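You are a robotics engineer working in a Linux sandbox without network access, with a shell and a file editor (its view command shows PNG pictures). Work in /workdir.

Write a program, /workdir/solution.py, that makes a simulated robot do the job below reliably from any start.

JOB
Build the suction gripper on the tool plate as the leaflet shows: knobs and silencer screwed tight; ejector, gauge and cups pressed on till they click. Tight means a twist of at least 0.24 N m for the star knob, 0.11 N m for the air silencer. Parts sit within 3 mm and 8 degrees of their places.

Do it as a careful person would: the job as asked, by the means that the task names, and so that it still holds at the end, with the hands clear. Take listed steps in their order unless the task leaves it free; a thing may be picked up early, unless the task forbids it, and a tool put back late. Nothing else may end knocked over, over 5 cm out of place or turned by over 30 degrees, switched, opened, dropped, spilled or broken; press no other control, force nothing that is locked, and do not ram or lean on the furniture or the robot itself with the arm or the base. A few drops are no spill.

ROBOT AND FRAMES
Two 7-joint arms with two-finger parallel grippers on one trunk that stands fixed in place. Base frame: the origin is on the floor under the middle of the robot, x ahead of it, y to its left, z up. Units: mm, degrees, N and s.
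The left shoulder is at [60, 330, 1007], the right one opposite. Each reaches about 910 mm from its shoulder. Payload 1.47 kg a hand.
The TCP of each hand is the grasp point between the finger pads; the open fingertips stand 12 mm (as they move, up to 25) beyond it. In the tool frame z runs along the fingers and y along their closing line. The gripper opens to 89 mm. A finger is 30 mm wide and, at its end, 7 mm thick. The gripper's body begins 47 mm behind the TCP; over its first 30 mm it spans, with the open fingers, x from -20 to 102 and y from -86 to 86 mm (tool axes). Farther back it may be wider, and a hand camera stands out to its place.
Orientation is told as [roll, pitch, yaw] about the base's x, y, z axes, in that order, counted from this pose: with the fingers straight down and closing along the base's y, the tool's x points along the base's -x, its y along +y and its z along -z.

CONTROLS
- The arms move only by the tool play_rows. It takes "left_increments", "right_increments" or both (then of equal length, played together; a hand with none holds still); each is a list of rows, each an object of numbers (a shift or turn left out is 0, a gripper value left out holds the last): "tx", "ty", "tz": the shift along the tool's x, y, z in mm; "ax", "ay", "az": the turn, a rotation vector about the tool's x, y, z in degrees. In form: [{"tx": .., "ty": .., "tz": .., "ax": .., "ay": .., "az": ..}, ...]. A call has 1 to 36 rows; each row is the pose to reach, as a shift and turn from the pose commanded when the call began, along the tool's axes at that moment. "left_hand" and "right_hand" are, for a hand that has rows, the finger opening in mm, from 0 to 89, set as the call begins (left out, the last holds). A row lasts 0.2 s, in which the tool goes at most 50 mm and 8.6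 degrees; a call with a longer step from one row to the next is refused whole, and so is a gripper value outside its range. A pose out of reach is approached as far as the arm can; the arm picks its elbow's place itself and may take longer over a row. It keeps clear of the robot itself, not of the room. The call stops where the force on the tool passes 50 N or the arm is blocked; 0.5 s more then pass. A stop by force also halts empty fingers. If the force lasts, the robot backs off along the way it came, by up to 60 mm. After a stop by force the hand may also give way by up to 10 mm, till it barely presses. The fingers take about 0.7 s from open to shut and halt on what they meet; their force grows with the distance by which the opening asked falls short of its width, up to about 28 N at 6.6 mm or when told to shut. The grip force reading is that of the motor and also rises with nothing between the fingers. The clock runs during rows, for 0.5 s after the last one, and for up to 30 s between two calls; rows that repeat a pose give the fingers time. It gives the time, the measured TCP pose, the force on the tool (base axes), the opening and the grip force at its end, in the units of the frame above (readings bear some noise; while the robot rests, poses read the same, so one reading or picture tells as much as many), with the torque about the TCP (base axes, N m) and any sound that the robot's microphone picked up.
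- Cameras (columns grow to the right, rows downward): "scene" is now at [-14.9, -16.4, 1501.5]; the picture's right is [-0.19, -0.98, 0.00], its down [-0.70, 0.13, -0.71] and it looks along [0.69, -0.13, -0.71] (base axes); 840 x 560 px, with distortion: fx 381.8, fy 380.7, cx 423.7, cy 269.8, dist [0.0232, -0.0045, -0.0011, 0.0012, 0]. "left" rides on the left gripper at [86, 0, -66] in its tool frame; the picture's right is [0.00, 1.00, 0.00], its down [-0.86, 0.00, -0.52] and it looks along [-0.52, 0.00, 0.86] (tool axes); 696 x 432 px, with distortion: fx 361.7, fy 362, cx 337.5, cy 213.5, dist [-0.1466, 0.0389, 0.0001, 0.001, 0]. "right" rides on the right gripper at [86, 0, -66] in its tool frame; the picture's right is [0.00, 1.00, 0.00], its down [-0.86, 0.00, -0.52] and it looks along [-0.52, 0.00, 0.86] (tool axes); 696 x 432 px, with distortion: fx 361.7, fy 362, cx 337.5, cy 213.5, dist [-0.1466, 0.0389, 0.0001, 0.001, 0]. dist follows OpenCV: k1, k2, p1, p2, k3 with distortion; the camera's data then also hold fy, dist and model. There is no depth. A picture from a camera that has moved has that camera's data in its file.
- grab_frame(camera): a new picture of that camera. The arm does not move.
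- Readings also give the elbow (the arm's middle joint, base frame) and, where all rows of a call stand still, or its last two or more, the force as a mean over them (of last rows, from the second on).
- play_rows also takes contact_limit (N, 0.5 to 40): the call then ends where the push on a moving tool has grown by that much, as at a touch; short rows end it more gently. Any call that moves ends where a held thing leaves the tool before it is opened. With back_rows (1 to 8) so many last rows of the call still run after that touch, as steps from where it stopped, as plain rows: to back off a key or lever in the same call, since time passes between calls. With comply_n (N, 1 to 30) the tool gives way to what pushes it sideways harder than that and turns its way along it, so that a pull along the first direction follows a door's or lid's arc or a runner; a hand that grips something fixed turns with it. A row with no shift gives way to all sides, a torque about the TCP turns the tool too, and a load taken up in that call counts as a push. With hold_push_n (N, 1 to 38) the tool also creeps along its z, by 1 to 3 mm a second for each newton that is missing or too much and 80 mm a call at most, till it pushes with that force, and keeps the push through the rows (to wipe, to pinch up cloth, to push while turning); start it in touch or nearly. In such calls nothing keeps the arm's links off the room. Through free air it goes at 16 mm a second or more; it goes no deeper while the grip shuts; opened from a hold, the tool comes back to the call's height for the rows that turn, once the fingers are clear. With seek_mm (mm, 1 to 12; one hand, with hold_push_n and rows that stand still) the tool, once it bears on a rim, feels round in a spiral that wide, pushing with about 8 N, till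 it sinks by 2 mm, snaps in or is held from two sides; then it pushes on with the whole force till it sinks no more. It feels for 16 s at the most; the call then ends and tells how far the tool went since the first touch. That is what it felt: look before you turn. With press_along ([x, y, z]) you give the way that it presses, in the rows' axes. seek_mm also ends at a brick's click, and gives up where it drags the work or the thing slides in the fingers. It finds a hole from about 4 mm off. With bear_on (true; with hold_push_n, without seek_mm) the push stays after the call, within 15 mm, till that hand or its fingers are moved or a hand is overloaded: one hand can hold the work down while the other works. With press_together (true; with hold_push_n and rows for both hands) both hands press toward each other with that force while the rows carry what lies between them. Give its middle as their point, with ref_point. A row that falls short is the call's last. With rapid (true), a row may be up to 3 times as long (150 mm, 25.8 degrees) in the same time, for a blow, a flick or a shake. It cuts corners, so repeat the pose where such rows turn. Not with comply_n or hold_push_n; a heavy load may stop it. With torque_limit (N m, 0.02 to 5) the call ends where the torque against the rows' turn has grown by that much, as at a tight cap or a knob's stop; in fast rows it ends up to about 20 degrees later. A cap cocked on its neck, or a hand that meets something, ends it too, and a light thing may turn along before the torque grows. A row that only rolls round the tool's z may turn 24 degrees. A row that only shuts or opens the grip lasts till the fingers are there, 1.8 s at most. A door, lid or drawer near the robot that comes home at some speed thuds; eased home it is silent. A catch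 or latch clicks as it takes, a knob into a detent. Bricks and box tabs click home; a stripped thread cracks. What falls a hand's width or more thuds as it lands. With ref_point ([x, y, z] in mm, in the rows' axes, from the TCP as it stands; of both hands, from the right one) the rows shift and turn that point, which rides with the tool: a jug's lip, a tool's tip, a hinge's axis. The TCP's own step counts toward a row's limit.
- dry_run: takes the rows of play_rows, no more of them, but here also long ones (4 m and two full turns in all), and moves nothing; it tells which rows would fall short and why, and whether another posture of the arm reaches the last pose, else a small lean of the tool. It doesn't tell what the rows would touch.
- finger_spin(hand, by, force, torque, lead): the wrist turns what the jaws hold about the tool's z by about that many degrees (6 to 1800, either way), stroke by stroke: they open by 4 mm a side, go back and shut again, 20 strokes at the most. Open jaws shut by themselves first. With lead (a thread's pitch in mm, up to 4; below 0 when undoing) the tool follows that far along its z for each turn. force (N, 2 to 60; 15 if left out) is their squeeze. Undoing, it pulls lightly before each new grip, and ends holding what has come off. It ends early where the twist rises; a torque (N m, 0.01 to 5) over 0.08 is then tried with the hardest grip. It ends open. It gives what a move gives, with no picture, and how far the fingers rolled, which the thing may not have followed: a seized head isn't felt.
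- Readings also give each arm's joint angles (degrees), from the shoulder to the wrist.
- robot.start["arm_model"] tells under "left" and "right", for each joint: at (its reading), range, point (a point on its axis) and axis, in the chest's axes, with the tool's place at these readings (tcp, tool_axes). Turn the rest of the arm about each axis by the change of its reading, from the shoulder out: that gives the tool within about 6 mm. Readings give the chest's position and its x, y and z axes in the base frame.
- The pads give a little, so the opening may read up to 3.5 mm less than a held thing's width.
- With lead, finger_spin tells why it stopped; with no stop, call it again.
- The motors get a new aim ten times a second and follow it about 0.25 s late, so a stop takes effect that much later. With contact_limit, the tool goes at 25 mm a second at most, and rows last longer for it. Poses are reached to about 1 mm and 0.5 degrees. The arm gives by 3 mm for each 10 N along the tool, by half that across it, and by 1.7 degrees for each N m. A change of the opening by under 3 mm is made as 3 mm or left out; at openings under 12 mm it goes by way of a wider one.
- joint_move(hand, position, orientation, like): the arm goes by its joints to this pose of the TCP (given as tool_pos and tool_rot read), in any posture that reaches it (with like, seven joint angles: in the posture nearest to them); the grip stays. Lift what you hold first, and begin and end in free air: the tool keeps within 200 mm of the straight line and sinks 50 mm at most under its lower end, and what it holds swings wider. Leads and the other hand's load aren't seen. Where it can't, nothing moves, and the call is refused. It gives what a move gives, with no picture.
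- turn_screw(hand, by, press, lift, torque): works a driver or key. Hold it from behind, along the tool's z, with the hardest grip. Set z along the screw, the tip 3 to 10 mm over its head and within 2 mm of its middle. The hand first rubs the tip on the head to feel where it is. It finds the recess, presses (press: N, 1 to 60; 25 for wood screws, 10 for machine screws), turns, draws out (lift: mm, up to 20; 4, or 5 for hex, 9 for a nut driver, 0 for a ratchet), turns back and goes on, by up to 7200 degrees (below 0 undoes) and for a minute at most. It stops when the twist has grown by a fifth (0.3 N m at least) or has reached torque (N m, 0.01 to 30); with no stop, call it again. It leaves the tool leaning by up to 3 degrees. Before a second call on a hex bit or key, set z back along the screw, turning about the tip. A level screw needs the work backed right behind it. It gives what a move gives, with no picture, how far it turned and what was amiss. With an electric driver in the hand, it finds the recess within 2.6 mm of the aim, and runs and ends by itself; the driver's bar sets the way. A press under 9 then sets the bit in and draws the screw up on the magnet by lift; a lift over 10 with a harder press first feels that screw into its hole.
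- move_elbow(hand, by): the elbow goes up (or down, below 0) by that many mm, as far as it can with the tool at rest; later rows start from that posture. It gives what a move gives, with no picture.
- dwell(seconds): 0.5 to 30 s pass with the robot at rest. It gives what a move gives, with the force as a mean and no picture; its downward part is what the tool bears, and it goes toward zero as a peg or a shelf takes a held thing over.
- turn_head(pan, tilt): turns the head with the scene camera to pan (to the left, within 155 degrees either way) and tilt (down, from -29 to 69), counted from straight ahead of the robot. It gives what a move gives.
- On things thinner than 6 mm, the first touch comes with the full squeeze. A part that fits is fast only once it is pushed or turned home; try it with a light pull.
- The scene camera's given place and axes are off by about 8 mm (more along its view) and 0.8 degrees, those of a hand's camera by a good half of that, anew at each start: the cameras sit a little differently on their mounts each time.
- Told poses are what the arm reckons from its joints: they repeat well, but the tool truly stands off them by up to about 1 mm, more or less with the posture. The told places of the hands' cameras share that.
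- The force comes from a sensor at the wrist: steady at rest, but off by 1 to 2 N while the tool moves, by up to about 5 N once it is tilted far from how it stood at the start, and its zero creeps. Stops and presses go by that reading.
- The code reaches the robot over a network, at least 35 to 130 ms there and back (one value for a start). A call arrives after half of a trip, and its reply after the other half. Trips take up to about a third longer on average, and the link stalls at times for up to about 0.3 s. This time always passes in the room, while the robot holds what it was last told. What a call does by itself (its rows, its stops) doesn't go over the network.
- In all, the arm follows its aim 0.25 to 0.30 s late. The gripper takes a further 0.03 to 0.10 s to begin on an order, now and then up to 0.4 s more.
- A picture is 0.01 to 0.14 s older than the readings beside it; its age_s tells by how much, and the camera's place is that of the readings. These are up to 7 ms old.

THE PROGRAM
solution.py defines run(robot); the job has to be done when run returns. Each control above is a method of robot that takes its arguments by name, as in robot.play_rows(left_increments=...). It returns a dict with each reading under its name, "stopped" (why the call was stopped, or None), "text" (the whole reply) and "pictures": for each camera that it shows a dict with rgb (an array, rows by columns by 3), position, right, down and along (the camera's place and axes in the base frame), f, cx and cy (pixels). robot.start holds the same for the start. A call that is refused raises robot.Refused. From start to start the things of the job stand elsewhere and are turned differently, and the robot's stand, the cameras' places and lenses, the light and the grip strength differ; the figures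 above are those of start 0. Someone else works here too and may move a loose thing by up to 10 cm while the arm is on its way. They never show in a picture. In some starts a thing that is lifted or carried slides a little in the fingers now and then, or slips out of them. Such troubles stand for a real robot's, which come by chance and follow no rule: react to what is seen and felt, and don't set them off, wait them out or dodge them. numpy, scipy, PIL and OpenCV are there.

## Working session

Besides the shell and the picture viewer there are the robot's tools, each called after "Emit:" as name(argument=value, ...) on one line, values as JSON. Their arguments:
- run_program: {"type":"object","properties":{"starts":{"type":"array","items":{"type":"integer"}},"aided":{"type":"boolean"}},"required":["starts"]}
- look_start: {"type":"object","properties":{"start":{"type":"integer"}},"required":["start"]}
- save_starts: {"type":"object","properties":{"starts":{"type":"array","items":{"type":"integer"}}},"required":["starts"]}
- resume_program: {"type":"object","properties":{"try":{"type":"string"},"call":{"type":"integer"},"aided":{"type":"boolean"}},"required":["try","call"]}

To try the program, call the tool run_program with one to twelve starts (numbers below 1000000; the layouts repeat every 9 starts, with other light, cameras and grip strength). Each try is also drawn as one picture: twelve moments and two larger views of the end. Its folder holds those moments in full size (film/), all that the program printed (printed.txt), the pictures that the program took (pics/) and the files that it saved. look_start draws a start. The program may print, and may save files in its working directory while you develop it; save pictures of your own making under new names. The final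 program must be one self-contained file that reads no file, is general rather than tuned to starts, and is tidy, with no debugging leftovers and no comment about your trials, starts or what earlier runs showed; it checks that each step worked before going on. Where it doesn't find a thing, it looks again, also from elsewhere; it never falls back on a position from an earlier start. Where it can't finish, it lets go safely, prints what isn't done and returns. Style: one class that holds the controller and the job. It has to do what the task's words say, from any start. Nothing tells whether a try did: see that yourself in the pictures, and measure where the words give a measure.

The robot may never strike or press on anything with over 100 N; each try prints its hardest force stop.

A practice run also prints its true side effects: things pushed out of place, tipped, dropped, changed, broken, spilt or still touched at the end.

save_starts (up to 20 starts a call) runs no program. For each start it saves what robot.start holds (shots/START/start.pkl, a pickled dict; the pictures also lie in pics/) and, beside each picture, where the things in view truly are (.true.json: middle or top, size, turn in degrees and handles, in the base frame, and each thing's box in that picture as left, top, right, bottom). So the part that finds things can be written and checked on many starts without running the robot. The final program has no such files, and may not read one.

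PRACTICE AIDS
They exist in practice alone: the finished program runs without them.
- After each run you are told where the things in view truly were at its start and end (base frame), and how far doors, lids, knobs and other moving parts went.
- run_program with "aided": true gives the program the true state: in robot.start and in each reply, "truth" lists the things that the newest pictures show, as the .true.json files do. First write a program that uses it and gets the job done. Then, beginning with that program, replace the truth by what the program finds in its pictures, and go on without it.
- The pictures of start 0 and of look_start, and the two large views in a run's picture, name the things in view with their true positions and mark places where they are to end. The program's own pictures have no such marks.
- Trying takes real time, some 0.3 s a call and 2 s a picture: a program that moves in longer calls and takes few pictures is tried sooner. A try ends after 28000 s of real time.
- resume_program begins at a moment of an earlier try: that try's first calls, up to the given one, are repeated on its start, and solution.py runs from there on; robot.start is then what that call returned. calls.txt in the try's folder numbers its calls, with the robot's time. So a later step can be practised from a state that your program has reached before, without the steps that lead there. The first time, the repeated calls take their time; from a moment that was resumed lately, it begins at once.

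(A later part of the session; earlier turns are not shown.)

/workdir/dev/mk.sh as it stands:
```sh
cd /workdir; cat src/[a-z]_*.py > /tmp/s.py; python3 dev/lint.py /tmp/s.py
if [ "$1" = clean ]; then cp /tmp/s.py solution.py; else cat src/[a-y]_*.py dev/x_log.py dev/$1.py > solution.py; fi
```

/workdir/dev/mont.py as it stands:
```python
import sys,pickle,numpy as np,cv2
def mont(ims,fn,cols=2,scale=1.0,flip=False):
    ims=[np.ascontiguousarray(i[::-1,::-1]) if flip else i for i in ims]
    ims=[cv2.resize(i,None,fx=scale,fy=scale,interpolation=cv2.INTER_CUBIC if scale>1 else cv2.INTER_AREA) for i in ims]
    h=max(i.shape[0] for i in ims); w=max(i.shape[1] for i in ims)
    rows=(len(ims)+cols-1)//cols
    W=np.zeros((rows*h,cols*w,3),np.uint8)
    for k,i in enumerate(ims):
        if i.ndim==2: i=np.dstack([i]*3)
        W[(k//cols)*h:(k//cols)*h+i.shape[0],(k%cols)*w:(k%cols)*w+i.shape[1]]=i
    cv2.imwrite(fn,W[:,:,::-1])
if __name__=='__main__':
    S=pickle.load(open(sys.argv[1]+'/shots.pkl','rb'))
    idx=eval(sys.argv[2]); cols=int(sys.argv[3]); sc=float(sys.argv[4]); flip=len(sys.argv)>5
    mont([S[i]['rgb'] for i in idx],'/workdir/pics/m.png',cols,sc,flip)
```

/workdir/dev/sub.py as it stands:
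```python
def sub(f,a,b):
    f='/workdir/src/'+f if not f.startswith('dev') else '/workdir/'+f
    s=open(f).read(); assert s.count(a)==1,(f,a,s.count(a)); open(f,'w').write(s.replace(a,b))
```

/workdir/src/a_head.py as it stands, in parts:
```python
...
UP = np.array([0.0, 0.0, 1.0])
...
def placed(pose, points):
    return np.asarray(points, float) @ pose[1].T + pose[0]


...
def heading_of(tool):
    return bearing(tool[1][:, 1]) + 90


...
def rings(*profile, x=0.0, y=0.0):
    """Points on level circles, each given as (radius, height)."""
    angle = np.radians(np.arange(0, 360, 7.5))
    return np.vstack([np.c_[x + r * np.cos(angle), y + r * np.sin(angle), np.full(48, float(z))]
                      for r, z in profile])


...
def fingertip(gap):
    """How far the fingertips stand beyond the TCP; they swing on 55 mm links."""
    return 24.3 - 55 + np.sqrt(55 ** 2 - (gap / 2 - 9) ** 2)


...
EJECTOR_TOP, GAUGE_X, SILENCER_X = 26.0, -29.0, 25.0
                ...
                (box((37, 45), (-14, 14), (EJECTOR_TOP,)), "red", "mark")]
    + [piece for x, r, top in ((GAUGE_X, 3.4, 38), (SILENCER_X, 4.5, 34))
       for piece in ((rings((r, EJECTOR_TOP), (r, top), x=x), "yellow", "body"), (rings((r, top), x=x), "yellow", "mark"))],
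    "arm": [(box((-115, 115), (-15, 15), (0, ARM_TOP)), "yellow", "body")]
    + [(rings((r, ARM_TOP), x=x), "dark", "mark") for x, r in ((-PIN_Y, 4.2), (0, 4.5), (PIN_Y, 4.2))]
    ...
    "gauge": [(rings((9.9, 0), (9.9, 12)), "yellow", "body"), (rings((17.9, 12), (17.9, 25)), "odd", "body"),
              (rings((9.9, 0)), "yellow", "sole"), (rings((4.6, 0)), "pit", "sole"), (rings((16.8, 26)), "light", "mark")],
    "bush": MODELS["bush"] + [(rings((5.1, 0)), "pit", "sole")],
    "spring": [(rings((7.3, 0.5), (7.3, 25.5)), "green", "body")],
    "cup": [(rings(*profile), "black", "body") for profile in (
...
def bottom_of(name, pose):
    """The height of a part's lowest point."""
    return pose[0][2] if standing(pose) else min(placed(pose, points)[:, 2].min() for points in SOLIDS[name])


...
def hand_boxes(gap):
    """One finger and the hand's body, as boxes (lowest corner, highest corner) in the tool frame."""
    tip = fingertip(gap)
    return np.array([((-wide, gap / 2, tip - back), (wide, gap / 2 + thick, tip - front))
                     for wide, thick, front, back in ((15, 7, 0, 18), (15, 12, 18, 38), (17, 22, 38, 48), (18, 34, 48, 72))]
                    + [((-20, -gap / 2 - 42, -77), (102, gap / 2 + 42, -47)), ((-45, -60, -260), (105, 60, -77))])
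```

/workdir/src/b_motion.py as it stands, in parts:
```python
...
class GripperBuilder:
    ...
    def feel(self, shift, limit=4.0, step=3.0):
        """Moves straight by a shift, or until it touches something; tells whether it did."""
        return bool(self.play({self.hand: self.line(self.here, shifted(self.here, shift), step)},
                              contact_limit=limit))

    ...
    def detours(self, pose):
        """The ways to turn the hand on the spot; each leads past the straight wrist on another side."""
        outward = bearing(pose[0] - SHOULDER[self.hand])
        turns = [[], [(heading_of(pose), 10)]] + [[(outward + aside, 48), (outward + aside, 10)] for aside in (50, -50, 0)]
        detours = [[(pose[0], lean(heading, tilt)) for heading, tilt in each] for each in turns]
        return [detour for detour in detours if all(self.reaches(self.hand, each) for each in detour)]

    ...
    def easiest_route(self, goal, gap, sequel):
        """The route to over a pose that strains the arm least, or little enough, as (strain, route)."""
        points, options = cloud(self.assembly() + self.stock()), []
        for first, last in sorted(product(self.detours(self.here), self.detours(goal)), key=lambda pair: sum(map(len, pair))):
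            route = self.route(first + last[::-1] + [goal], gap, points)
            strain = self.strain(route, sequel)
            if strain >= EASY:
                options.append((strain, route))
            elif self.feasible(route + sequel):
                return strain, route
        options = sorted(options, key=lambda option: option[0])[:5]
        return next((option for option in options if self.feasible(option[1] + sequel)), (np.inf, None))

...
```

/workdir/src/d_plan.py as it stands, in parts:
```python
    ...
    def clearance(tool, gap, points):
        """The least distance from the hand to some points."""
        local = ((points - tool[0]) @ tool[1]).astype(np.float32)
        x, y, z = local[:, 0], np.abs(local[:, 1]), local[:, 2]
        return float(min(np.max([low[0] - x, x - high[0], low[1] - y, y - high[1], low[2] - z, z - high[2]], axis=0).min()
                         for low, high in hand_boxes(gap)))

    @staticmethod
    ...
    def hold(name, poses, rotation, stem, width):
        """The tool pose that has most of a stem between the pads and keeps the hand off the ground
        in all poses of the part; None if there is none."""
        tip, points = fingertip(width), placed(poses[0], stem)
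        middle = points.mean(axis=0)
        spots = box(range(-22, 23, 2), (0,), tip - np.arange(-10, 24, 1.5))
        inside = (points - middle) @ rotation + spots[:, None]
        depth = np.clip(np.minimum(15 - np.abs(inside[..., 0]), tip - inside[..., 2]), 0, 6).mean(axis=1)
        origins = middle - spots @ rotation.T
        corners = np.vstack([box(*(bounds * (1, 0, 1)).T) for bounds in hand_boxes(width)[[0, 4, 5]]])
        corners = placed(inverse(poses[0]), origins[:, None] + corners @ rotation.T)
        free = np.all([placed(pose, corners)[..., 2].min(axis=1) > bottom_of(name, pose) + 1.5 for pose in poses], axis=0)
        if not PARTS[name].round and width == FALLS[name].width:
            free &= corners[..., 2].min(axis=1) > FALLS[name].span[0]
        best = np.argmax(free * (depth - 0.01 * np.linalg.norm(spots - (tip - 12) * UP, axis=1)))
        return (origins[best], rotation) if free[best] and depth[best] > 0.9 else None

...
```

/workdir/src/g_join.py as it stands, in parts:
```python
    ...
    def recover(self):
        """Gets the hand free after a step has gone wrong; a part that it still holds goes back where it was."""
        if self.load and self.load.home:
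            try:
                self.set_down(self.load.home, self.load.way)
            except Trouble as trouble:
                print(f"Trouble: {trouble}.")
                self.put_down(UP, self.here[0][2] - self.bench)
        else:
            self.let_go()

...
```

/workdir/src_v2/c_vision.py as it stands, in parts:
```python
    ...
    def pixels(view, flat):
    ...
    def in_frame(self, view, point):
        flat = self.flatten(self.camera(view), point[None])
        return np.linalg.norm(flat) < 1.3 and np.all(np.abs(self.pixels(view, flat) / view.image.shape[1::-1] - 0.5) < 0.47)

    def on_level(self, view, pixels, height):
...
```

View /workdir/pics/leaf0.png

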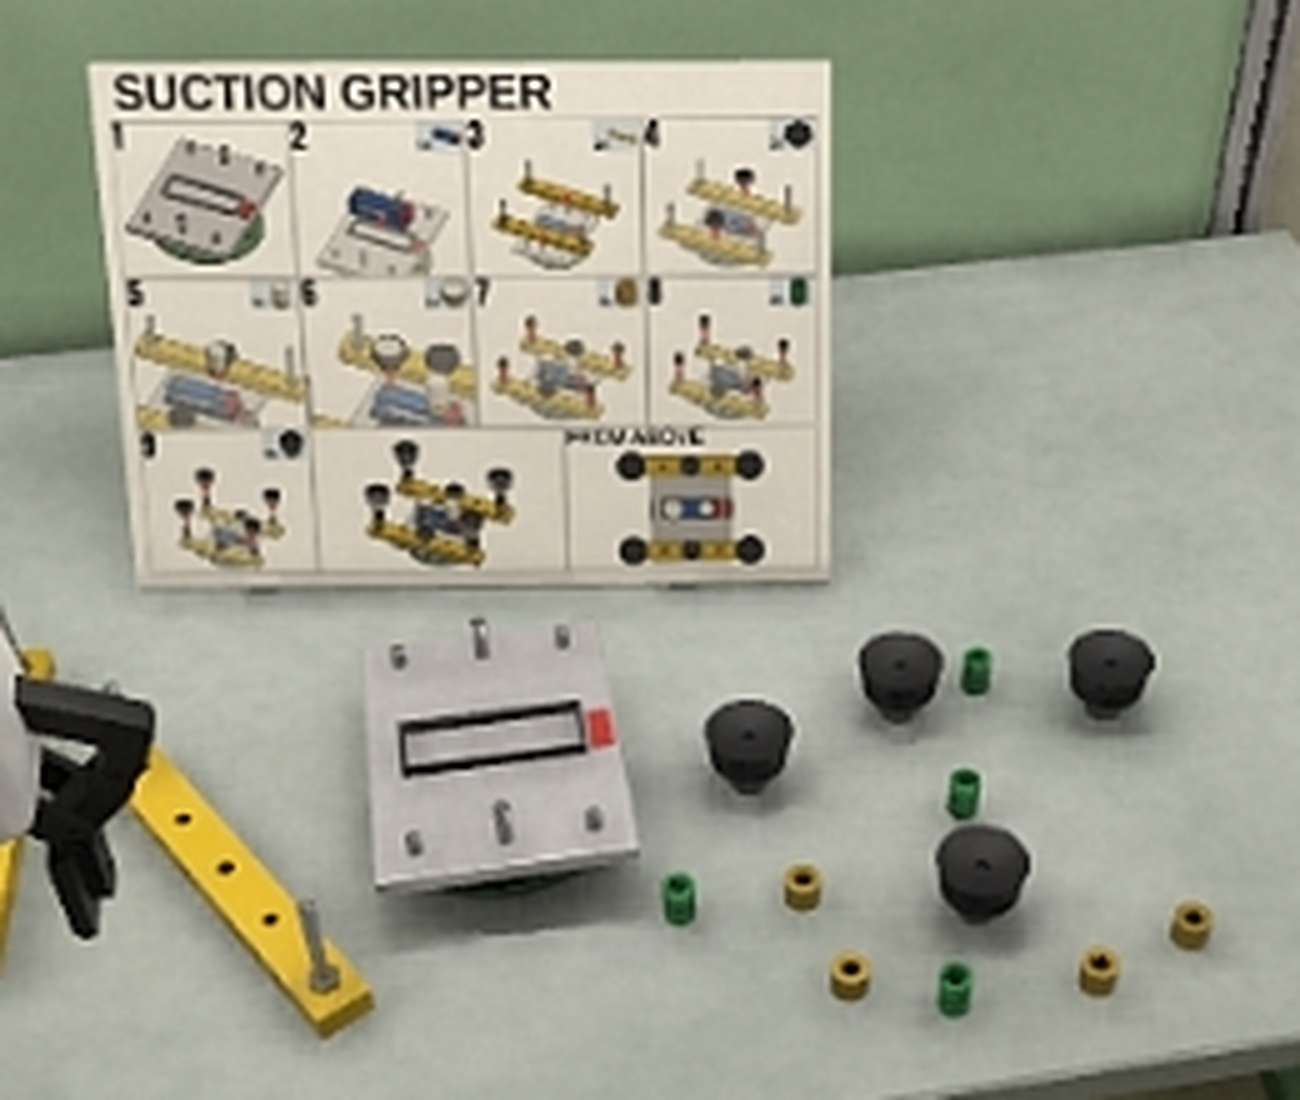

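```bash
cd /workdir; ls runs/029_start11 runs/029_start11/film; cat dev/off.py dev/v.py dev/sub.py; python3 dev/lint.py <(cat src/[a-z]_*.py)
```

```text
runs/029_start11:
calls.txt
cp.pkl
film
film.png
hist.pkl
log.txt
pics
printed.txt
shots.pkl
solution.py

runs/029_start11/film:
00_0s.png
01_49s.png
02_90s.png
03_149s.png
04_237s.png
05_374s.png
06_515s.png
07_710s.png
08_878s.png
09_1080s.png
10_1265s.png
11_1527s.png
import sys,pickle,json,glob,time,copy; sys.path.insert(0,'/workdir/dev')
from mont import mont
exec(''.join(open(f).read() for f in sorted(glob.glob('/workdir/src/[a-y]_*.py'))))
np.set_printoptions(precision=2,suppress=True,linewidth=170)
def shots(run): return pickle.load(open('/workdir/runs/'+run+'/shots.pkl','rb'))
class FakeRobot:
    Refused=RuntimeError
    start={h+k:v for h in('left','right') for k,v in(('_tool_pos',[0,0,0]),('_tool_rot',[0,0,0]))}
    start['arm_model']=pickle.load(open('/workdir/shots/0/start.pkl','rb'))['arm_model']
def at(s):
    j=GripperBuilder(FakeRobot()); j.mount=s['mount']; j.plates=s['plates']; j.hand=s['cam']; j.load=copy.deepcopy(s['load'])
    j.loose=[Thing(*t) if isinstance(t,tuple) else Thing(t.name,t.pose) for t in s['loose']]; j.fitted=list(s['fitted']); j.aim={s['cam']:s['tool']}; j.tumbled=set(s.get('tumbled',()))
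    j.state={s['cam']+'_finger_gap':s['gap']}
    rgb=cv2.imdecode(s['jpg'],1)[:,:,::-1]
    v=j.make_view(s['cam'],dict(s,rgb=rgb),s['tool'],s['gap']); v.rgb=rgb
    return j,v
def canvas(v,sc=2): return cv2.resize((255*np.clip(v.image/1.7,0,1)**0.7).astype(np.uint8),None,fx=sc,fy=sc,interpolation=cv2.INTER_CUBIC)
def dots(im,px,sc,col,r=0):
    for a in px:
        x,y=((a+.5)*sc-.5).round().astype(int)
        if 0<=x<im.shape[1] and 0<=y<im.shape[0]: cv2.circle(im,(int(x),int(y)),r,col,-1)
def proj(j,v,P): return j.pixels(v,j.flatten(j.camera(v),np.atleast_2d(P)))
def draw(j,v,items,sc=2,im=None):
    im=canvas(v,sc) if im is None else im
    for model,pose in items:
        for sp,a,n,p in j.outline(v,model,pose): dots(im,a,sc,(255,0,255),1 if sc>2 else 0)
    return im
GB=GripperBuilder(FakeRobot())
"""python3 dev/v.py RUN 'idx list' cols scale [crop]"""
import sys,pickle,cv2,numpy as np; sys.path.insert(0,'/workdir/dev')
from mont import mont
S=pickle.load(open('/workdir/runs/'+sys.argv[1]+'/shots.pkl','rb'))
ims=[]
for i in eval(sys.argv[2]):
    im=cv2.imdecode(S[i]['jpg'],1)[:,:,::-1].copy()
    if len(sys.argv)>5: im=im[170:432,190:490].copy()
    im=(255*(im/255.)**0.75).astype(np.uint8)
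    cv2.putText(im,str(i),(3,16),0,0.55,(255,0,255),2); ims.append(im)
mont(ims,'/workdir/pics/m.png',int(sys.argv[3]),float(sys.argv[4]))
def sub(f,a,b):
    f='/workdir/src/'+f if not f.startswith('dev') else '/workdir/'+f
    s=open(f).read(); assert s.count(a)==1,(f,a,s.count(a)); open(f,'w').write(s.replace(a,b))
unused globals ['PIN_TOP', '_', 'lobe', 'skeleton']
long 155 for piece in ((rings((r, EJECTOR_TOP), (r, top), x
long 180 (rings((9.9, 0)), "yellow", "sole"), (rings((4.6, 
long 302 for wide, thick, front, back in ((15, 7, 0, 18), (
long 515 turns = [[], [(heading_of(pose), 10)]] + [[(outwar
long 541 for first, last in sorted(product(self.detours(sel
long 650 return np.linalg.norm(flat) < 1.3 and np.all(np.ab
long 1000 return float(min(np.max([low[0] - x, x - high[0], 
long 1031 free = np.all([placed(pose, corners)[..., 2].min(a
```

```bash
cd /workdir; rm -rf src_v3; cp -r src src_v3; python3 - <<'E'
import sys; sys.path.insert(0,'dev')
from sub import sub
sub('g_join.py','''        """Gets the hand free after a step has gone wrong; a part that it still holds goes back where it was."""
        if self.load and self.load.home:
''','''        """Gets the hand free after a step has gone wrong; a part that comes away with it goes back where it was."""
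        if self.load and self.load.home and not self.feel(15 * UP, limit=8):
''')
sub('a_head.py','''    + [piece for x, r, top in ((GAUGE_X, 3.4, 38), (SILENCER_X, 4.5, 34))
       for piece in ((rings((r, EJECTOR_TOP), (r, top), x=x), "yellow", "body"), (rings((r, top), x=x), "yellow", "mark"))],
''','''    + [(rings(*profile, x=x), "yellow", role) for x, r, top in ((GAUGE_X, 3.4, 38), (SILENCER_X, 4.5, 34))
       for profile, role in (([(r, EJECTOR_TOP), (r, top)], "body"), ([(r, top)], "mark"))],
''')
sub('a_head.py','''              (rings((9.9, 0)), "yellow", "sole"), (rings((4.6, 0)), "pit", "sole"), (rings((16.8, 26)), "light", "mark")],
''','''              (rings((9.9, 0)), "yellow", "sole"), (rings((4.6, 0)), "pit", "sole"),
              (rings((16.8, 26)), "light", "mark")],
''')
sub('a_head.py','''    tip = fingertip(gap)
    return np.array([((-wide, gap / 2, tip - back), (wide, gap / 2 + thick, tip - front))
                     for wide, thick, front, back in ((15, 7, 0, 18), (15, 12, 18, 38), (17, 22, 38, 48), (18, 34, 48, 72))]
                    + [((-20, -gap / 2 - 42, -77), (102, gap / 2 + 42, -47)), ((-45, -60, -260), (105, 60, -77))])
''','''    tip, sections = fingertip(gap), ((15, 7, 0, 18), (15, 12, 18, 38), (17, 22, 38, 48), (18, 34, 48, 72))
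    finger = [((-wide, gap / 2, tip - back), (wide, gap / 2 + thick, tip - front))
              for wide, thick, front, back in sections]
    return np.array(finger + [((-20, -gap / 2 - 42, -77), (102, gap / 2 + 42, -47)), ((-45, -60, -260), (105, 60, -77))])
''')
sub('b_motion.py','''        turns = [[], [(heading_of(pose), 10)]] + [[(outward + aside, 48), (outward + aside, 10)] for aside in (50, -50, 0)]
''','''        turns = [[], [(heading_of(pose), 10)]]
        turns += [[(outward + aside, 48), (outward + aside, 10)] for aside in (50, -50, 0)]
''')
sub('b_motion.py','''        for first, last in sorted(product(self.detours(self.here), self.detours(goal)), key=lambda pair: sum(map(len, pair))):
            route = self.route(first + last[::-1] + [goal], gap, points)
''','''        ways = [first + last[::-1] for first, last in product(self.detours(self.here), self.detours(goal))]
        for way in sorted(ways, key=len):
            route = self.route(way + [goal], gap, points)
''')
sub('c_vision.py','''        return np.linalg.norm(flat) < 1.3 and np.all(np.abs(self.pixels(view, flat) / view.image.shape[1::-1] - 0.5) < 0.47)
''','''        share = self.pixels(view, flat) / view.image.shape[1::-1]
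        return np.linalg.norm(flat) < 1.3 and np.all(np.abs(share - 0.5) < 0.47)
''')
sub('d_plan.py','''        return float(min(np.max([low[0] - x, x - high[0], low[1] - y, y - high[1], low[2] - z, z - high[2]], axis=0).min()
                         for low, high in hand_boxes(gap)))
''','''        return min(np.max([low[0] - x, x - high[0], low[1] - y, y - high[1], low[2] - z, z - high[2]], axis=0).min()
                   for low, high in hand_boxes(gap))
''')
sub('d_plan.py','''        free = np.all([placed(pose, corners)[..., 2].min(axis=1) > bottom_of(name, pose) + 1.5 for pose in poses], axis=0)
''','''        free = np.min([placed(pose, corners)[..., 2].min(axis=1) - bottom_of(name, pose) for pose in poses], axis=0) > 1.5
''')
E
sh dev/mk.sh full
```

```text
unused globals ['PIN_TOP', '_', 'lobe', 'skeleton']
long 304 return np.array(finger + [((-20, -gap / 2 - 42, -7
long 1035 free = np.min([placed(pose, corners)[..., 2].min(a
```

```bash
cd /workdir; python3 - <<'E'
import sys; sys.path.insert(0,'dev')
from sub import sub
sub('a_head.py','''    return np.array(finger + [((-20, -gap / 2 - 42, -77), (102, gap / 2 + 42, -47)), ((-45, -60, -260), (105, 60, -77))])
''','''    body = [((-20, -gap / 2 - 42, -77), (102, gap / 2 + 42, -47)), ((-45, -60, -260), (105, 60, -77))]
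    return np.array(finger + body)
''')
sub('d_plan.py','''        free = np.min([placed(pose, corners)[..., 2].min(axis=1) - bottom_of(name, pose) for pose in poses], axis=0) > 1.5
''','''        lowest = [placed(pose, corners)[..., 2].min(axis=1) - bottom_of(name, pose) for pose in poses]
        free = np.min(lowest, axis=0) > 1.5
''')
E
sh dev/mk.sh full
```

```text
unused globals ['PIN_TOP', '_', 'lobe', 'skeleton']
```

Emit:
run_program(starts=[18,19,20,21,22,23,24,25,26,27,28,29], aided=true)

```text
start 18: the program ran to its end; ended at 1552 s after 907 calls; force stops 0; side effects: none; picture: runs/030_start18/film.png
truly, at the start (base frame, mm): cup arm middle [673.0, 124.0, 778.0], turned 30.0 degrees; guide bush middle [611.0, -167.0, 748.0], turned 86.0 degrees; coil spring middle [611.0, -103.0, 753.0], turned 106.0 degrees; guide bush middle [550.0, -178.0, 748.0], turned 103.0 degrees; coil spring middle [530.0, -226.0, 753.0], turned 95.0 degrees; cup arm middle [750.0, 246.0, 778.0], turned -3.0 degrees; guide bush middle [530.0, -300.0, 748.0], turned 67.0 degrees; coil spring middle [656.0, -265.0, 753.0], turned 64.0 degrees; guide bush middle [550.0, -356.0, 748.0], turned 119.0 degrees; coil spring middle [749.0, -297.0, 753.0], turned 80.0 degrees; star knob middle [532.0, 306.0, 751.0], turned 61.0 degrees; suction cup middle [739.0, -249.0, 760.0], turned 88.0 degrees; suction cup middle [587.0, -254.0, 760.0], turned 85.0 degrees; star knob middle [544.0, 389.0, 751.0], turned 120.0 degrees; suction cup middle [700.0, -155.0, 760.0], turned 114.0 degrees; suction cup middle [719.0, -365.0, 760.0], turned 117.0 degrees
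truly, at the end (base frame, mm): cup arm middle [780.0, -19.0, 823.0], turned -90.0 degrees; guide bush middle [640.0, -117.0, 814.0], turned 56.0 degrees; coil spring middle [640.0, -117.0, 835.0], turned 97.0 degrees; guide bush middle [640.0, 77.0, 814.0], turned 153.0 degrees; coil spring middle [781.0, 78.0, 835.0], turned 125.0 degrees; cup arm middle [640.0, -20.0, 823.0], turned -90.0 degrees; guide bush middle [780.0, -116.0, 814.0], turned 87.0 degrees; coil spring middle [779.0, -116.0, 835.0], turned 84.0 degrees; guide bush middle [781.0, 78.0, 814.0], turned 149.0 degrees; coil spring middle [639.0, 77.0, 835.0], turned 110.0 degrees; star knob middle [640.0, -20.0, 812.0], turned 21.0 degrees; suction cup middle [640.0, 77.0, 868.0], turned 119.0 degrees; suction cup middle [781.0, 78.0, 868.0], turned 106.0 degrees; star knob middle [780.0, -20.0, 812.0], turned 83.0 degrees; suction cup middle [640.0, -117.0, 868.0], turned 134.0 degrees; suction cup middle [779.0, -116.0, 868.0], turned 138.0 degrees
The suction gripper is built.

start 19: the program ran to its end; ended at 1466 s after 860 calls; force stops 0; side effects: none; picture: runs/030_start19/film.png
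truly, at the start (base frame, mm): cup arm middle [674.0, 128.0, 778.0], turned -29.0 degrees; guide bush middle [638.0, -148.0, 748.0], turned 60.0 degrees; coil spring middle [638.0, -204.0, 753.0], turned 57.0 degrees; guide bush middle [525.0, -154.0, 748.0], turned 55.0 degrees; coil spring middle [629.0, -289.0, 753.0], turned 124.0 degrees; cup arm middle [791.0, 247.0, 778.0], turned -3.0 degrees; guide bush middle [555.0, -216.0, 748.0], turned 66.0 degrees; coil spring middle [582.0, -286.0, 753.0], turned 59.0 degrees; guide bush middle [673.0, -405.0, 748.0], turned 111.0 degrees; coil spring middle [649.0, -334.0, 753.0], turned 53.0 degrees; star knob middle [578.0, 243.0, 751.0], turned 89.0 degrees; suction cup middle [717.0, -162.0, 760.0], turned 63.0 degrees; suction cup middle [735.0, -250.0, 760.0], turned 101.0 degrees; star knob middle [568.0, 319.0, 751.0], turned 109.0 degrees; suction cup middle [800.0, -220.0, 760.0], turned 90.0 degrees; suction cup middle [734.0, -355.0, 760.0], turned 100.0 degrees
truly, at the end (base frame, mm): cup arm middle [780.0, -19.0, 823.0], turned -90.0 degrees; guide bush middle [641.0, -117.0, 814.0], turned 0.0 degrees; coil spring middle [779.0, 78.0, 835.0], turned 77.0 degrees; guide bush middle [780.0, 78.0, 814.0], turned 65.0 degrees; coil spring middle [781.0, -117.0, 835.0], turned 145.0 degrees; cup arm middle [640.0, -20.0, 823.0], turned -90.0 degrees; guide bush middle [781.0, -116.0, 814.0], turned 77.0 degrees; coil spring middle [641.0, -117.0, 835.0], turned 79.0 degrees; guide bush middle [640.0, 77.0, 814.0], turned 162.0 degrees; coil spring middle [640.0, 78.0, 835.0], turned 73.0 degrees; star knob middle [780.0, -20.0, 812.0], turned 83.0 degrees; suction cup middle [640.0, -117.0, 868.0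], turned 23.0 degrees; suction cup middle [640.0, 77.0, 868.0], turned 131.0 degrees; star knob middle [640.0, -20.0, 812.0], turned 74.0 degrees; suction cup middle [779.0, 78.0, 868.0], turned 110.0 degrees; suction cup middle [781.0, -116.0, 868.0], turned 121.0 degrees
The suction gripper is built.

start 20: the program ran to its end; ended at 1426 s after 848 calls; force stops 0; side effects: none; picture: runs/030_start20/film.png
truly, at the start (base frame, mm): cup arm middle [671.0, 155.0, 778.0], turned 14.0 degrees; guide bush middle [527.0, -222.0, 748.0], turned 58.0 degrees; coil spring middle [693.0, -228.0, 753.0], turned 82.0 degrees; guide bush middle [694.0, -170.0, 748.0], turned 74.0 degrees; coil spring middle [623.0, -261.0, 753.0], turned 111.0 degrees; cup arm middle [666.0, 237.0, 778.0], turned 2.0 degrees; guide bush middle [571.0, -281.0, 748.0], turned 111.0 degrees; coil spring middle [522.0, -305.0, 753.0], turned 69.0 degrees; guide bush middle [578.0, -389.0, 748.0], turned 58.0 degrees; coil spring middle [752.0, -376.0, 753.0], turned 102.0 degrees; star knob middle [626.0, 320.0, 751.0], turned 74.0 degrees; suction cup middle [591.0, -127.0, 760.0], turned 127.0 degrees; suction cup middle [730.0, -291.0, 760.0], turned 100.0 degrees; star knob middle [542.0, 355.0, 751.0], turned 79.0 degrees; suction cup middle [780.0, -210.0, 760.0], turned 112.0 degrees; suction cup middle [824.0, -326.0, 760.0], turned 72.0 degrees
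truly, at the end (base frame, mm): cup arm middle [780.0, -20.0, 823.0], turned -90.0 degrees; guide bush middle [781.0, 77.0, 814.0], turned 78.0 degrees; coil spring middle [781.0, 77.0, 835.0], turned 103.0 degrees; guide bush middle [640.0, -117.0, 814.0], turned 33.0 degrees; coil spring middle [780.0, -117.0, 835.0], turned 121.0 degrees; cup arm middle [640.0, -20.0, 823.0], turned -90.0 degrees; guide bush middle [641.0, 77.0, 814.0], turned 141.0 degrees; coil spring middle [641.0, 77.0, 835.0], turned 89.0 degrees; guide bush middle [780.0, -117.0, 814.0], turned 89.0 degrees; coil spring middle [640.0, -117.0, 835.0], turned 122.0 degrees; star knob middle [640.0, -20.0, 812.0], turned 45.0 degrees; suction cup middle [641.0, 77.0, 868.0], turned 158.0 degrees; suction cup middle [780.0, -117.0, 868.0], turned 120.0 degrees; star knob middle [780.0, -20.0, 812.0], turned 54.0 degrees; suction cup middle [640.0, -117.0, 868.0], turned 73.0 degrees; suction cup middle [781.0, 77.0, 868.0], turned 102.0 degrees
The suction gripper is built.

start 21: the program ran to its end; ended at 778 s after 448 calls; force stops 0; side effects: none; picture: runs/030_start21/film.png
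truly, at the start (base frame, mm): cup arm middle [702.0, 125.0, 778.0], turned 12.0 degrees; guide bush middle [535.0, -188.0, 748.0], turned 98.0 degrees; coil spring middle [676.0, -184.0, 753.0], turned 75.0 degrees; guide bush middle [588.0, -189.0, 748.0], turned 64.0 degrees; coil spring middle [532.0, -236.0, 753.0], turned 113.0 degrees; cup arm middle [736.0, 249.0, 778.0], turned 9.0 degrees; guide bush middle [513.0, -282.0, 748.0], turned 71.0 degrees; coil spring middle [564.0, -301.0, 753.0], turned 117.0 degrees; guide bush middle [678.0, -453.0, 748.0], turned 68.0 degrees; coil spring middle [519.0, -382.0, 753.0], turned 54.0 degrees; star knob middle [544.0, 235.0, 751.0], turned 56.0 degrees; suction cup middle [735.0, -236.0, 760.0], turned 92.0 degrees; suction cup middle [704.0, -334.0, 760.0], turned 87.0 degrees; star knob middle [564.0, 421.0, 751.0], turned 114.0 degrees; suction cup middle [738.0, -155.0, 760.0], turned 64.0 degrees; suction cup middle [787.0, -345.0, 760.0], turned 97.0 degrees
truly, at the end (base frame, mm): cup arm middle [780.0, -20.0, 823.0], turned -90.0 degrees; guide bush middle [535.0, -188.0, 748.0], turned 98.0 degrees; coil spring middle [676.0, -184.0, 753.0], turned 75.0 degrees; guide bush middle [588.0, -189.0, 748.0], turned 64.0 degrees; coil spring middle [532.0, -236.0, 753.0], turned 113.0 degrees; cup arm middle [640.0, -20.0, 823.0], turned -90.0 degrees; guide bush middle [513.0, -282.0, 748.0], turned 71.0 degrees; coil spring middle [564.0, -301.0, 753.0], turned 117.0 degrees; guide bush middle [678.0, -453.0, 748.0], turned 68.0 degrees; coil spring middle [519.0, -382.0, 753.0], turned 54.0 degrees; star knob middle [780.0, -20.0, 812.0], turned 53.0 degrees; suction cup middle [735.0, -236.0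, 760.0], turned 92.0 degrees; suction cup middle [704.0, -334.0, 760.0], turned 87.0 degrees; star knob middle [564.0, 421.0, 751.0], turned 114.0 degrees; suction cup middle [542.0, -491.0, 760.0], turned 64.0 degrees; suction cup middle [787.0, -345.0, 760.0], turned 97.0 degrees
Stopped: no knob was found that could be picked up. Not put on: 1 x knob, 1 x silencer, 1 x gauge, 4 x bush, 4 x spring, 4 x cup

start 22: the program ran to its end; ended at 1482 s after 904 calls; force stops 0; side effects: none; picture: runs/030_start22/film.png
truly, at the start (base frame, mm): cup arm middle [732.0, 144.0, 778.0], turned -4.0 degrees; guide bush middle [625.0, -95.0, 748.0], turned 120.0 degrees; coil spring middle [621.0, -211.0, 753.0], turned 121.0 degrees; guide bush middle [593.0, -146.0, 748.0], turned 100.0 degrees; coil spring middle [555.0, -143.0, 753.0], turned 67.0 degrees; cup arm middle [828.0, 246.0, 778.0], turned 5.0 degrees; guide bush middle [512.0, -328.0, 748.0], turned 95.0 degrees; coil spring middle [648.0, -318.0, 753.0], turned 74.0 degrees; guide bush middle [597.0, -285.0, 748.0], turned 106.0 degrees; coil spring middle [599.0, -352.0, 753.0], turned 65.0 degrees; star knob middle [594.0, 269.0, 751.0], turned 121.0 degrees; suction cup middle [698.0, -154.0, 760.0], turned 94.0 degrees; suction cup middle [697.0, -255.0, 760.0], turned 80.0 degrees; star knob middle [521.0, 332.0, 751.0], turned 87.0 degrees; suction cup middle [786.0, -200.0, 760.0], turned 91.0 degrees; suction cup middle [740.0, -358.0, 760.0], turned 77.0 degrees
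truly, at the end (base frame, mm): cup arm middle [780.0, -19.0, 823.0], turned -90.0 degrees; guide bush middle [780.0, -117.0, 814.0], turned 100.0 degrees; coil spring middle [780.0, -116.0, 835.0], turned 131.0 degrees; guide bush middle [641.0, -117.0, 814.0], turned 121.0 degrees; coil spring middle [640.0, -117.0, 835.0], turned 77.0 degrees; cup arm middle [640.0, -20.0, 823.0], turned -90.0 degrees; guide bush middle [780.0, 78.0, 814.0], turned 125.0 degrees; coil spring middle [780.0, 77.0, 835.0], turned 104.0 degrees; guide bush middle [640.0, 77.0, 814.0], turned 176.0 degrees; coil spring middle [640.0, 78.0, 835.0], turned 95.0 degrees; star knob middle [780.0, -20.0, 812.0], turned 103.0 degrees; suction cup middle [780.0, 78.0, 868.0], turned 94.0 degrees; suction cup middle [640.0, 77.0, 868.0], turned 110.0 degrees; star knob middle [640.0, -20.0, 812.0], turned 46.0 degrees; suction cup middle [640.0, -117.0, 868.0], turned 52.0 degrees; suction cup middle [780.0, -116.0, 868.0], turned 98.0 degrees
The suction gripper is built.

start 23: the program ran to its end; ended at 1631 s after 980 calls; force stops 0; side effects: none; picture: runs/030_start23/film.png
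truly, at the start (base frame, mm): cup arm middle [674.0, 141.0, 778.0], turned 17.0 degrees; guide bush middle [585.0, -191.0, 748.0], turned 103.0 degrees; coil spring middle [563.0, -114.0, 753.0], turned 82.0 degrees; guide bush middle [573.0, -273.0, 748.0], turned 56.0 degrees; coil spring middle [743.0, -263.0, 753.0], turned 54.0 degrees; cup arm middle [681.0, 245.0, 778.0], turned -4.0 degrees; guide bush middle [530.0, -284.0, 748.0], turned 58.0 degrees; coil spring middle [629.0, -267.0, 753.0], turned 100.0 degrees; guide bush middle [571.0, -378.0, 748.0], turned 96.0 degrees; coil spring middle [631.0, -429.0, 753.0], turned 93.0 degrees; star knob middle [544.0, 335.0, 751.0], turned 95.0 degrees; suction cup middle [712.0, -161.0, 760.0], turned 108.0 degrees; suction cup middle [690.0, -347.0, 760.0], turned 93.0 degrees; star knob middle [576.0, 396.0, 751.0], turned 74.0 degrees; suction cup middle [817.0, -121.0, 760.0], turned 107.0 degrees; suction cup middle [765.0, -359.0, 760.0], turned 61.0 degrees
truly, at the end (base frame, mm): cup arm middle [780.0, -20.0, 823.0], turned -90.0 degrees; guide bush middle [641.0, -117.0, 814.0], turned 114.0 degrees; coil spring middle [780.0, 78.0, 835.0], turned 90.0 degrees; guide bush middle [780.0, 77.0, 814.0], turned 75.0 degrees; coil spring middle [640.0, 78.0, 835.0], turned 65.0 degrees; cup arm middle [640.0, -20.0, 823.0], turned -90.0 degrees; guide bush middle [781.0, -117.0, 814.0], turned 68.0 degrees; coil spring middle [781.0, -117.0, 835.0], turned 101.0 degrees; guide bush middle [640.0, 77.0, 814.0], turned 146.0 degrees; coil spring middle [641.0, -116.0, 835.0], turned 102.0 degrees; star knob middle [780.0, -20.0, 812.0], turned 84.0 degrees; suction cup middle [641.0, -117.0,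 868.0], turned 63.0 degrees; suction cup middle [639.0, 77.0, 868.0], turned 138.0 degrees; star knob middle [640.0, -20.0, 812.0], turned 46.0 degrees; suction cup middle [781.0, -117.0, 868.0], turned 97.0 degrees; suction cup middle [780.0, 77.0, 868.0], turned 91.0 degrees
Trouble: the hand is held off its pose.
The suction gripper is built.

start 24: the program ran to its end; ended at 1522 s after 898 calls; force stops 0; side effects: none; picture: runs/030_start24/film.png
truly, at the start (base frame, mm): cup arm middle [638.0, 132.0, 778.0], turned -10.0 degrees; guide bush middle [599.0, -76.0, 748.0], turned 63.0 degrees; coil spring middle [531.0, -65.0, 753.0], turned 50.0 degrees; guide bush middle [653.0, -142.0, 748.0], turned 79.0 degrees; coil spring middle [549.0, -166.0, 753.0], turned 88.0 degrees; cup arm middle [731.0, 219.0, 778.0], turned 1.0 degrees; guide bush middle [584.0, -204.0, 748.0], turned 116.0 degrees; coil spring middle [702.0, -203.0, 753.0], turned 84.0 degrees; guide bush middle [539.0, -372.0, 748.0], turned 72.0 degrees; coil spring middle [555.0, -278.0, 753.0], turned 118.0 degrees; star knob middle [533.0, 296.0, 751.0], turned 118.0 degrees; suction cup middle [715.0, -147.0, 760.0], turned 103.0 degrees; suction cup middle [701.0, -258.0, 760.0], turned 90.0 degrees; star knob middle [716.0, 285.0, 751.0], turned 77.0 degrees; suction cup middle [804.0, -239.0, 760.0], turned 107.0 degrees; suction cup middle [743.0, -343.0, 760.0], turned 70.0 degrees
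truly, at the end (base frame, mm): cup arm middle [780.0, -19.0, 823.0], turned -90.0 degrees; guide bush middle [640.0, 77.0, 814.0], turned 93.0 degrees; coil spring middle [781.0, 78.0, 835.0], turned 40.0 degrees; guide bush middle [641.0, -117.0, 814.0], turned 0.0 degrees; coil spring middle [780.0, -116.0, 835.0], turned 88.0 degrees; cup arm middle [640.0, -20.0, 823.0], turned -90.0 degrees; guide bush middle [780.0, -116.0, 814.0], turned 106.0 degrees; coil spring middle [640.0, -116.0, 835.0], turned 114.0 degrees; guide bush middle [781.0, 78.0, 814.0], turned 112.0 degrees; coil spring middle [639.0, 77.0, 835.0], turned 137.0 degrees; star knob middle [640.0, -20.0, 812.0], turned 102.0 degrees; suction cup middle [780.0, 78.0, 868.0], turned 123.0 degrees; suction cup middle [640.0, 77.0, 868.0], turned 120.0 degrees; star knob middle [780.0, -20.0, 812.0], turned 54.0 degrees; suction cup middle [780.0, -116.0, 868.0], turned 118.0 degrees; suction cup middle [640.0, -117.0, 868.0], turned 90.0 degrees
The suction gripper is built.

start 25: the program ran to its end; ended at 1467 s after 877 calls; force stops 0; side effects: none; picture: runs/030_start25/film.png
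truly, at the start (base frame, mm): cup arm middle [719.0, 122.0, 778.0], turned 18.0 degrees; guide bush middle [638.0, -168.0, 748.0], turned 74.0 degrees; coil spring middle [725.0, -136.0, 753.0], turned 92.0 degrees; guide bush middle [570.0, -157.0, 748.0], turned 74.0 degrees; coil spring middle [602.0, -255.0, 753.0], turned 76.0 degrees; cup arm middle [696.0, 241.0, 778.0], turned 2.0 degrees; guide bush middle [525.0, -281.0, 748.0], turned 100.0 degrees; coil spring middle [575.0, -205.0, 753.0], turned 118.0 degrees; guide bush middle [561.0, -352.0, 748.0], turned 80.0 degrees; coil spring middle [568.0, -310.0, 753.0], turned 59.0 degrees; star knob middle [598.0, 329.0, 751.0], turned 74.0 degrees; suction cup middle [705.0, -203.0, 760.0], turned 91.0 degrees; suction cup middle [687.0, -273.0, 760.0], turned 80.0 degrees; star knob middle [584.0, 390.0, 751.0], turned 106.0 degrees; suction cup middle [773.0, -221.0, 760.0], turned 92.0 degrees; suction cup middle [701.0, -368.0, 760.0], turned 116.0 degrees
truly, at the end (base frame, mm): cup arm middle [780.0, -19.0, 823.0], turned -90.0 degrees; guide bush middle [641.0, -117.0, 814.0], turned 55.0 degrees; coil spring middle [641.0, -117.0, 835.0], turned 52.0 degrees; guide bush middle [781.0, -116.0, 814.0], turned 74.0 degrees; coil spring middle [780.0, 78.0, 835.0], turned 97.0 degrees; cup arm middle [640.0, -20.0, 823.0], turned -90.0 degrees; guide bush middle [780.0, 78.0, 814.0], turned 121.0 degrees; coil spring middle [640.0, 78.0, 835.0], turned 127.0 degrees; guide bush middle [639.0, 77.0, 814.0], turned 110.0 degrees; coil spring middle [781.0, -116.0, 835.0], turned 79.0 degrees; star knob middle [780.0, -20.0, 812.0], turned 23.0 degrees; suction cup middle [641.0, -117.0, 868.0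], turned 91.0 degrees; suction cup middle [781.0, -116.0, 868.0], turned 100.0 degrees; star knob middle [640.0, -20.0, 812.0], turned 73.0 degrees; suction cup middle [639.0, 77.0, 868.0], turned 132.0 degrees; suction cup middle [780.0, 78.0, 868.0], turned 147.0 degrees
The suction gripper is built.

start 26: the program ran to its end; ended at 1508 s after 884 calls; force stops 0; side effects: none; picture: runs/030_start26/film.png
truly, at the start (base frame, mm): cup arm middle [686.0, 136.0, 778.0], turned 16.0 degrees; guide bush middle [543.0, -136.0, 748.0], turned 80.0 degrees; coil spring middle [643.0, -145.0, 753.0], turned 80.0 degrees; guide bush middle [558.0, -273.0, 748.0], turned 108.0 degrees; coil spring middle [522.0, -223.0, 753.0], turned 57.0 degrees; cup arm middle [701.0, 243.0, 778.0], turned 2.0 degrees; guide bush middle [520.0, -269.0, 748.0], turned 82.0 degrees; coil spring middle [648.0, -326.0, 753.0], turned 86.0 degrees; guide bush middle [686.0, -364.0, 748.0], turned 101.0 degrees; coil spring middle [564.0, -337.0, 753.0], turned 75.0 degrees; star knob middle [525.0, 259.0, 751.0], turned 69.0 degrees; suction cup middle [744.0, -144.0, 760.0], turned 82.0 degrees; suction cup middle [584.0, -196.0, 760.0], turned 78.0 degrees; star knob middle [580.0, 396.0, 751.0], turned 84.0 degrees; suction cup middle [690.0, -251.0, 760.0], turned 108.0 degrees; suction cup middle [785.0, -309.0, 760.0], turned 56.0 degrees
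truly, at the end (base frame, mm): cup arm middle [780.0, -20.0, 823.0], turned -90.0 degrees; guide bush middle [780.0, 77.0, 814.0], turned 90.0 degrees; coil spring middle [640.0, -116.0, 835.0], turned 21.0 degrees; guide bush middle [781.0, -117.0, 814.0], turned 119.0 degrees; coil spring middle [641.0, 77.0, 835.0], turned 77.0 degrees; cup arm middle [640.0, -20.0, 823.0], turned -90.0 degrees; guide bush middle [640.0, 77.0, 814.0], turned 113.0 degrees; coil spring middle [780.0, 78.0, 835.0], turned 115.0 degrees; guide bush middle [640.0, -117.0, 814.0], turned 141.0 degrees; coil spring middle [781.0, -116.0, 835.0], turned 95.0 degrees; star knob middle [640.0, -20.0, 812.0], turned 47.0 degrees; suction cup middle [641.0, 77.0, 868.0], turned 111.0 degrees; suction cup middle [639.0, -117.0, 868.0], turned 89.0 degrees; star knob middle [780.0, -20.0, 812.0], turned 52.0 degrees; suction cup middle [780.0, -117.0, 868.0], turned 119.0 degrees; suction cup middle [780.0, 77.0, 868.0], turned 86.0 degrees
The suction gripper is built.

start 27: the program ran to its end; ended at 1547 s after 892 calls; force stops 0; side effects: none; picture: runs/030_start27/film.png
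truly, at the start (base frame, mm): cup arm middle [673.0, 124.0, 778.0], turned 30.0 degrees; guide bush middle [611.0, -167.0, 748.0], turned 86.0 degrees; coil spring middle [611.0, -103.0, 753.0], turned 106.0 degrees; guide bush middle [550.0, -178.0, 748.0], turned 103.0 degrees; coil spring middle [530.0, -226.0, 753.0], turned 95.0 degrees; cup arm middle [750.0, 246.0, 778.0], turned -3.0 degrees; guide bush middle [530.0, -300.0, 748.0], turned 67.0 degrees; coil spring middle [656.0, -265.0, 753.0], turned 64.0 degrees; guide bush middle [550.0, -356.0, 748.0], turned 119.0 degrees; coil spring middle [749.0, -297.0, 753.0], turned 80.0 degrees; star knob middle [532.0, 306.0, 751.0], turned 61.0 degrees; suction cup middle [739.0, -249.0, 760.0], turned 88.0 degrees; suction cup middle [587.0, -254.0, 760.0], turned 85.0 degrees; star knob middle [544.0, 389.0, 751.0], turned 120.0 degrees; suction cup middle [700.0, -155.0, 760.0], turned 114.0 degrees; suction cup middle [719.0, -365.0, 760.0], turned 117.0 degrees
truly, at the end (base frame, mm): cup arm middle [780.0, -20.0, 823.0], turned -90.0 degrees; guide bush middle [641.0, -117.0, 814.0], turned 57.0 degrees; coil spring middle [640.0, 78.0, 835.0], turned 116.0 degrees; guide bush middle [640.0, 77.0, 814.0], turned 152.0 degrees; coil spring middle [780.0, 78.0, 835.0], turned 125.0 degrees; cup arm middle [640.0, -20.0, 823.0], turned -90.0 degrees; guide bush middle [780.0, 77.0, 814.0], turned 98.0 degrees; coil spring middle [781.0, -116.0, 835.0], turned 85.0 degrees; guide bush middle [781.0, -117.0, 814.0], turned 128.0 degrees; coil spring middle [641.0, -116.0, 835.0], turned 20.0 degrees; star knob middle [640.0, -20.0, 812.0], turned 21.0 degrees; suction cup middle [640.0, 77.0,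 868.0], turned 118.0 degrees; suction cup middle [780.0, 77.0, 868.0], turned 105.0 degrees; star knob middle [780.0, -20.0, 812.0], turned 104.0 degrees; suction cup middle [640.0, -117.0, 868.0], turned 64.0 degrees; suction cup middle [781.0, -117.0, 868.0], turned 139.0 degrees
Trouble: a part slipped out of the fingers.
The suction gripper is built.

start 28: the program ran to its end; ended at 1114 s after 639 calls; force stops 0; side effects: none; picture: runs/030_start28/film.png
truly, at the start (base frame, mm): cup arm middle [674.0, 128.0, 778.0], turned -29.0 degrees; guide bush middle [638.0, -148.0, 748.0], turned 60.0 degrees; coil spring middle [638.0, -204.0, 753.0], turned 57.0 degrees; guide bush middle [525.0, -154.0, 748.0], turned 55.0 degrees; coil spring middle [629.0, -289.0, 753.0], turned 124.0 degrees; cup arm middle [791.0, 247.0, 778.0], turned -3.0 degrees; guide bush middle [555.0, -216.0, 748.0], turned 66.0 degrees; coil spring middle [582.0, -286.0, 753.0], turned 59.0 degrees; guide bush middle [673.0, -405.0, 748.0], turned 111.0 degrees; coil spring middle [649.0, -334.0, 753.0], turned 53.0 degrees; star knob middle [578.0, 243.0, 751.0], turned 89.0 degrees; suction cup middle [717.0, -162.0, 760.0], turned 63.0 degrees; suction cup middle [735.0, -250.0, 760.0], turned 101.0 degrees; star knob middle [568.0, 319.0, 751.0], turned 109.0 degrees; suction cup middle [800.0, -220.0, 760.0], turned 90.0 degrees; suction cup middle [734.0, -355.0, 760.0], turned 100.0 degrees
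truly, at the end (base frame, mm): cup arm middle [780.0, -20.0, 823.0], turned -90.0 degrees; guide bush middle [640.0, 77.0, 814.0], turned 20.0 degrees; coil spring middle [638.0, -204.0, 753.0], turned 57.0 degrees; guide bush middle [781.0, 77.0, 814.0], turned 65.0 degrees; coil spring middle [629.0, -289.0, 753.0], turned 124.0 degrees; cup arm middle [640.0, -20.0, 823.0], turned -90.0 degrees; guide bush middle [779.0, -117.0, 814.0], turned 76.0 degrees; coil spring middle [582.0, -286.0, 753.0], turned 59.0 degrees; guide bush middle [612.0, -458.0, 748.0], turned 118.0 degrees; coil spring middle [649.0, -334.0, 753.0], turned 53.0 degrees; star knob middle [780.0, -20.0, 812.0], turned 80.0 degrees; suction cup middle [717.0, -162.0, 760.0], turned 63.0 degrees; suction cup middle [735.0, -250.0, 760.0], turned 101.0 degrees; star knob middle [640.0, -20.0, 812.0], turned 74.0 degrees; suction cup middle [800.0, -220.0, 760.0], turned 90.0 degrees; suction cup middle [734.0, -355.0, 760.0], turned 100.0 degrees
Stopped: no bush was found that could be picked up. Not put on: 1 x bush, 4 x spring, 4 x cup

start 29: the program ran to its end; ended at 1387 s after 846 calls; force stops 0; side effects: none; picture: runs/030_start29/film.png
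truly, at the start (base frame, mm): cup arm middle [671.0, 156.0, 778.0], turned 14.0 degrees; guide bush middle [527.0, -222.0, 748.0], turned 58.0 degrees; coil spring middle [693.0, -228.0, 753.0], turned 82.0 degrees; guide bush middle [694.0, -169.0, 748.0], turned 74.0 degrees; coil spring middle [623.0, -261.0, 753.0], turned 111.0 degrees; cup arm middle [666.0, 237.0, 778.0], turned 2.0 degrees; guide bush middle [571.0, -281.0, 748.0], turned 111.0 degrees; coil spring middle [522.0, -304.0, 753.0], turned 69.0 degrees; guide bush middle [578.0, -388.0, 748.0], turned 58.0 degrees; coil spring middle [753.0, -376.0, 753.0], turned 102.0 degrees; star knob middle [626.0, 320.0, 751.0], turned 74.0 degrees; suction cup middle [591.0, -127.0, 760.0], turned 127.0 degrees; suction cup middle [730.0, -290.0, 760.0], turned 100.0 degrees; star knob middle [542.0, 355.0, 751.0], turned 79.0 degrees; suction cup middle [780.0, -210.0, 760.0], turned 112.0 degrees; suction cup middle [824.0, -325.0, 760.0], turned 72.0 degrees
truly, at the end (base frame, mm): cup arm middle [780.0, -20.0, 823.0], turned -90.0 degrees; guide bush middle [780.0, 77.0, 814.0], turned 78.0 degrees; coil spring middle [780.0, 78.0, 835.0], turned 102.0 degrees; guide bush middle [640.0, -117.0, 814.0], turned 34.0 degrees; coil spring middle [780.0, -116.0, 835.0], turned 121.0 degrees; cup arm middle [640.0, -20.0, 823.0], turned -90.0 degrees; guide bush middle [640.0, 77.0, 814.0], turned 140.0 degrees; coil spring middle [640.0, 78.0, 835.0], turned 99.0 degrees; guide bush middle [780.0, -117.0, 814.0], turned 89.0 degrees; coil spring middle [640.0, -116.0, 835.0], turned 123.0 degrees; star knob middle [640.0, -20.0, 812.0], turned 54.0 degrees; suction cup middle [640.0, 77.0, 868.0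], turned 157.0 degrees; suction cup middle [780.0, -117.0, 868.0], turned 120.0 degrees; star knob middle [780.0, -20.0, 812.0], turned 56.0 degrees; suction cup middle [640.0, -117.0, 868.0], turned 73.0 degrees; suction cup middle [780.0, 77.0, 868.0], turned 103.0 degrees
The suction gripper is built.
```

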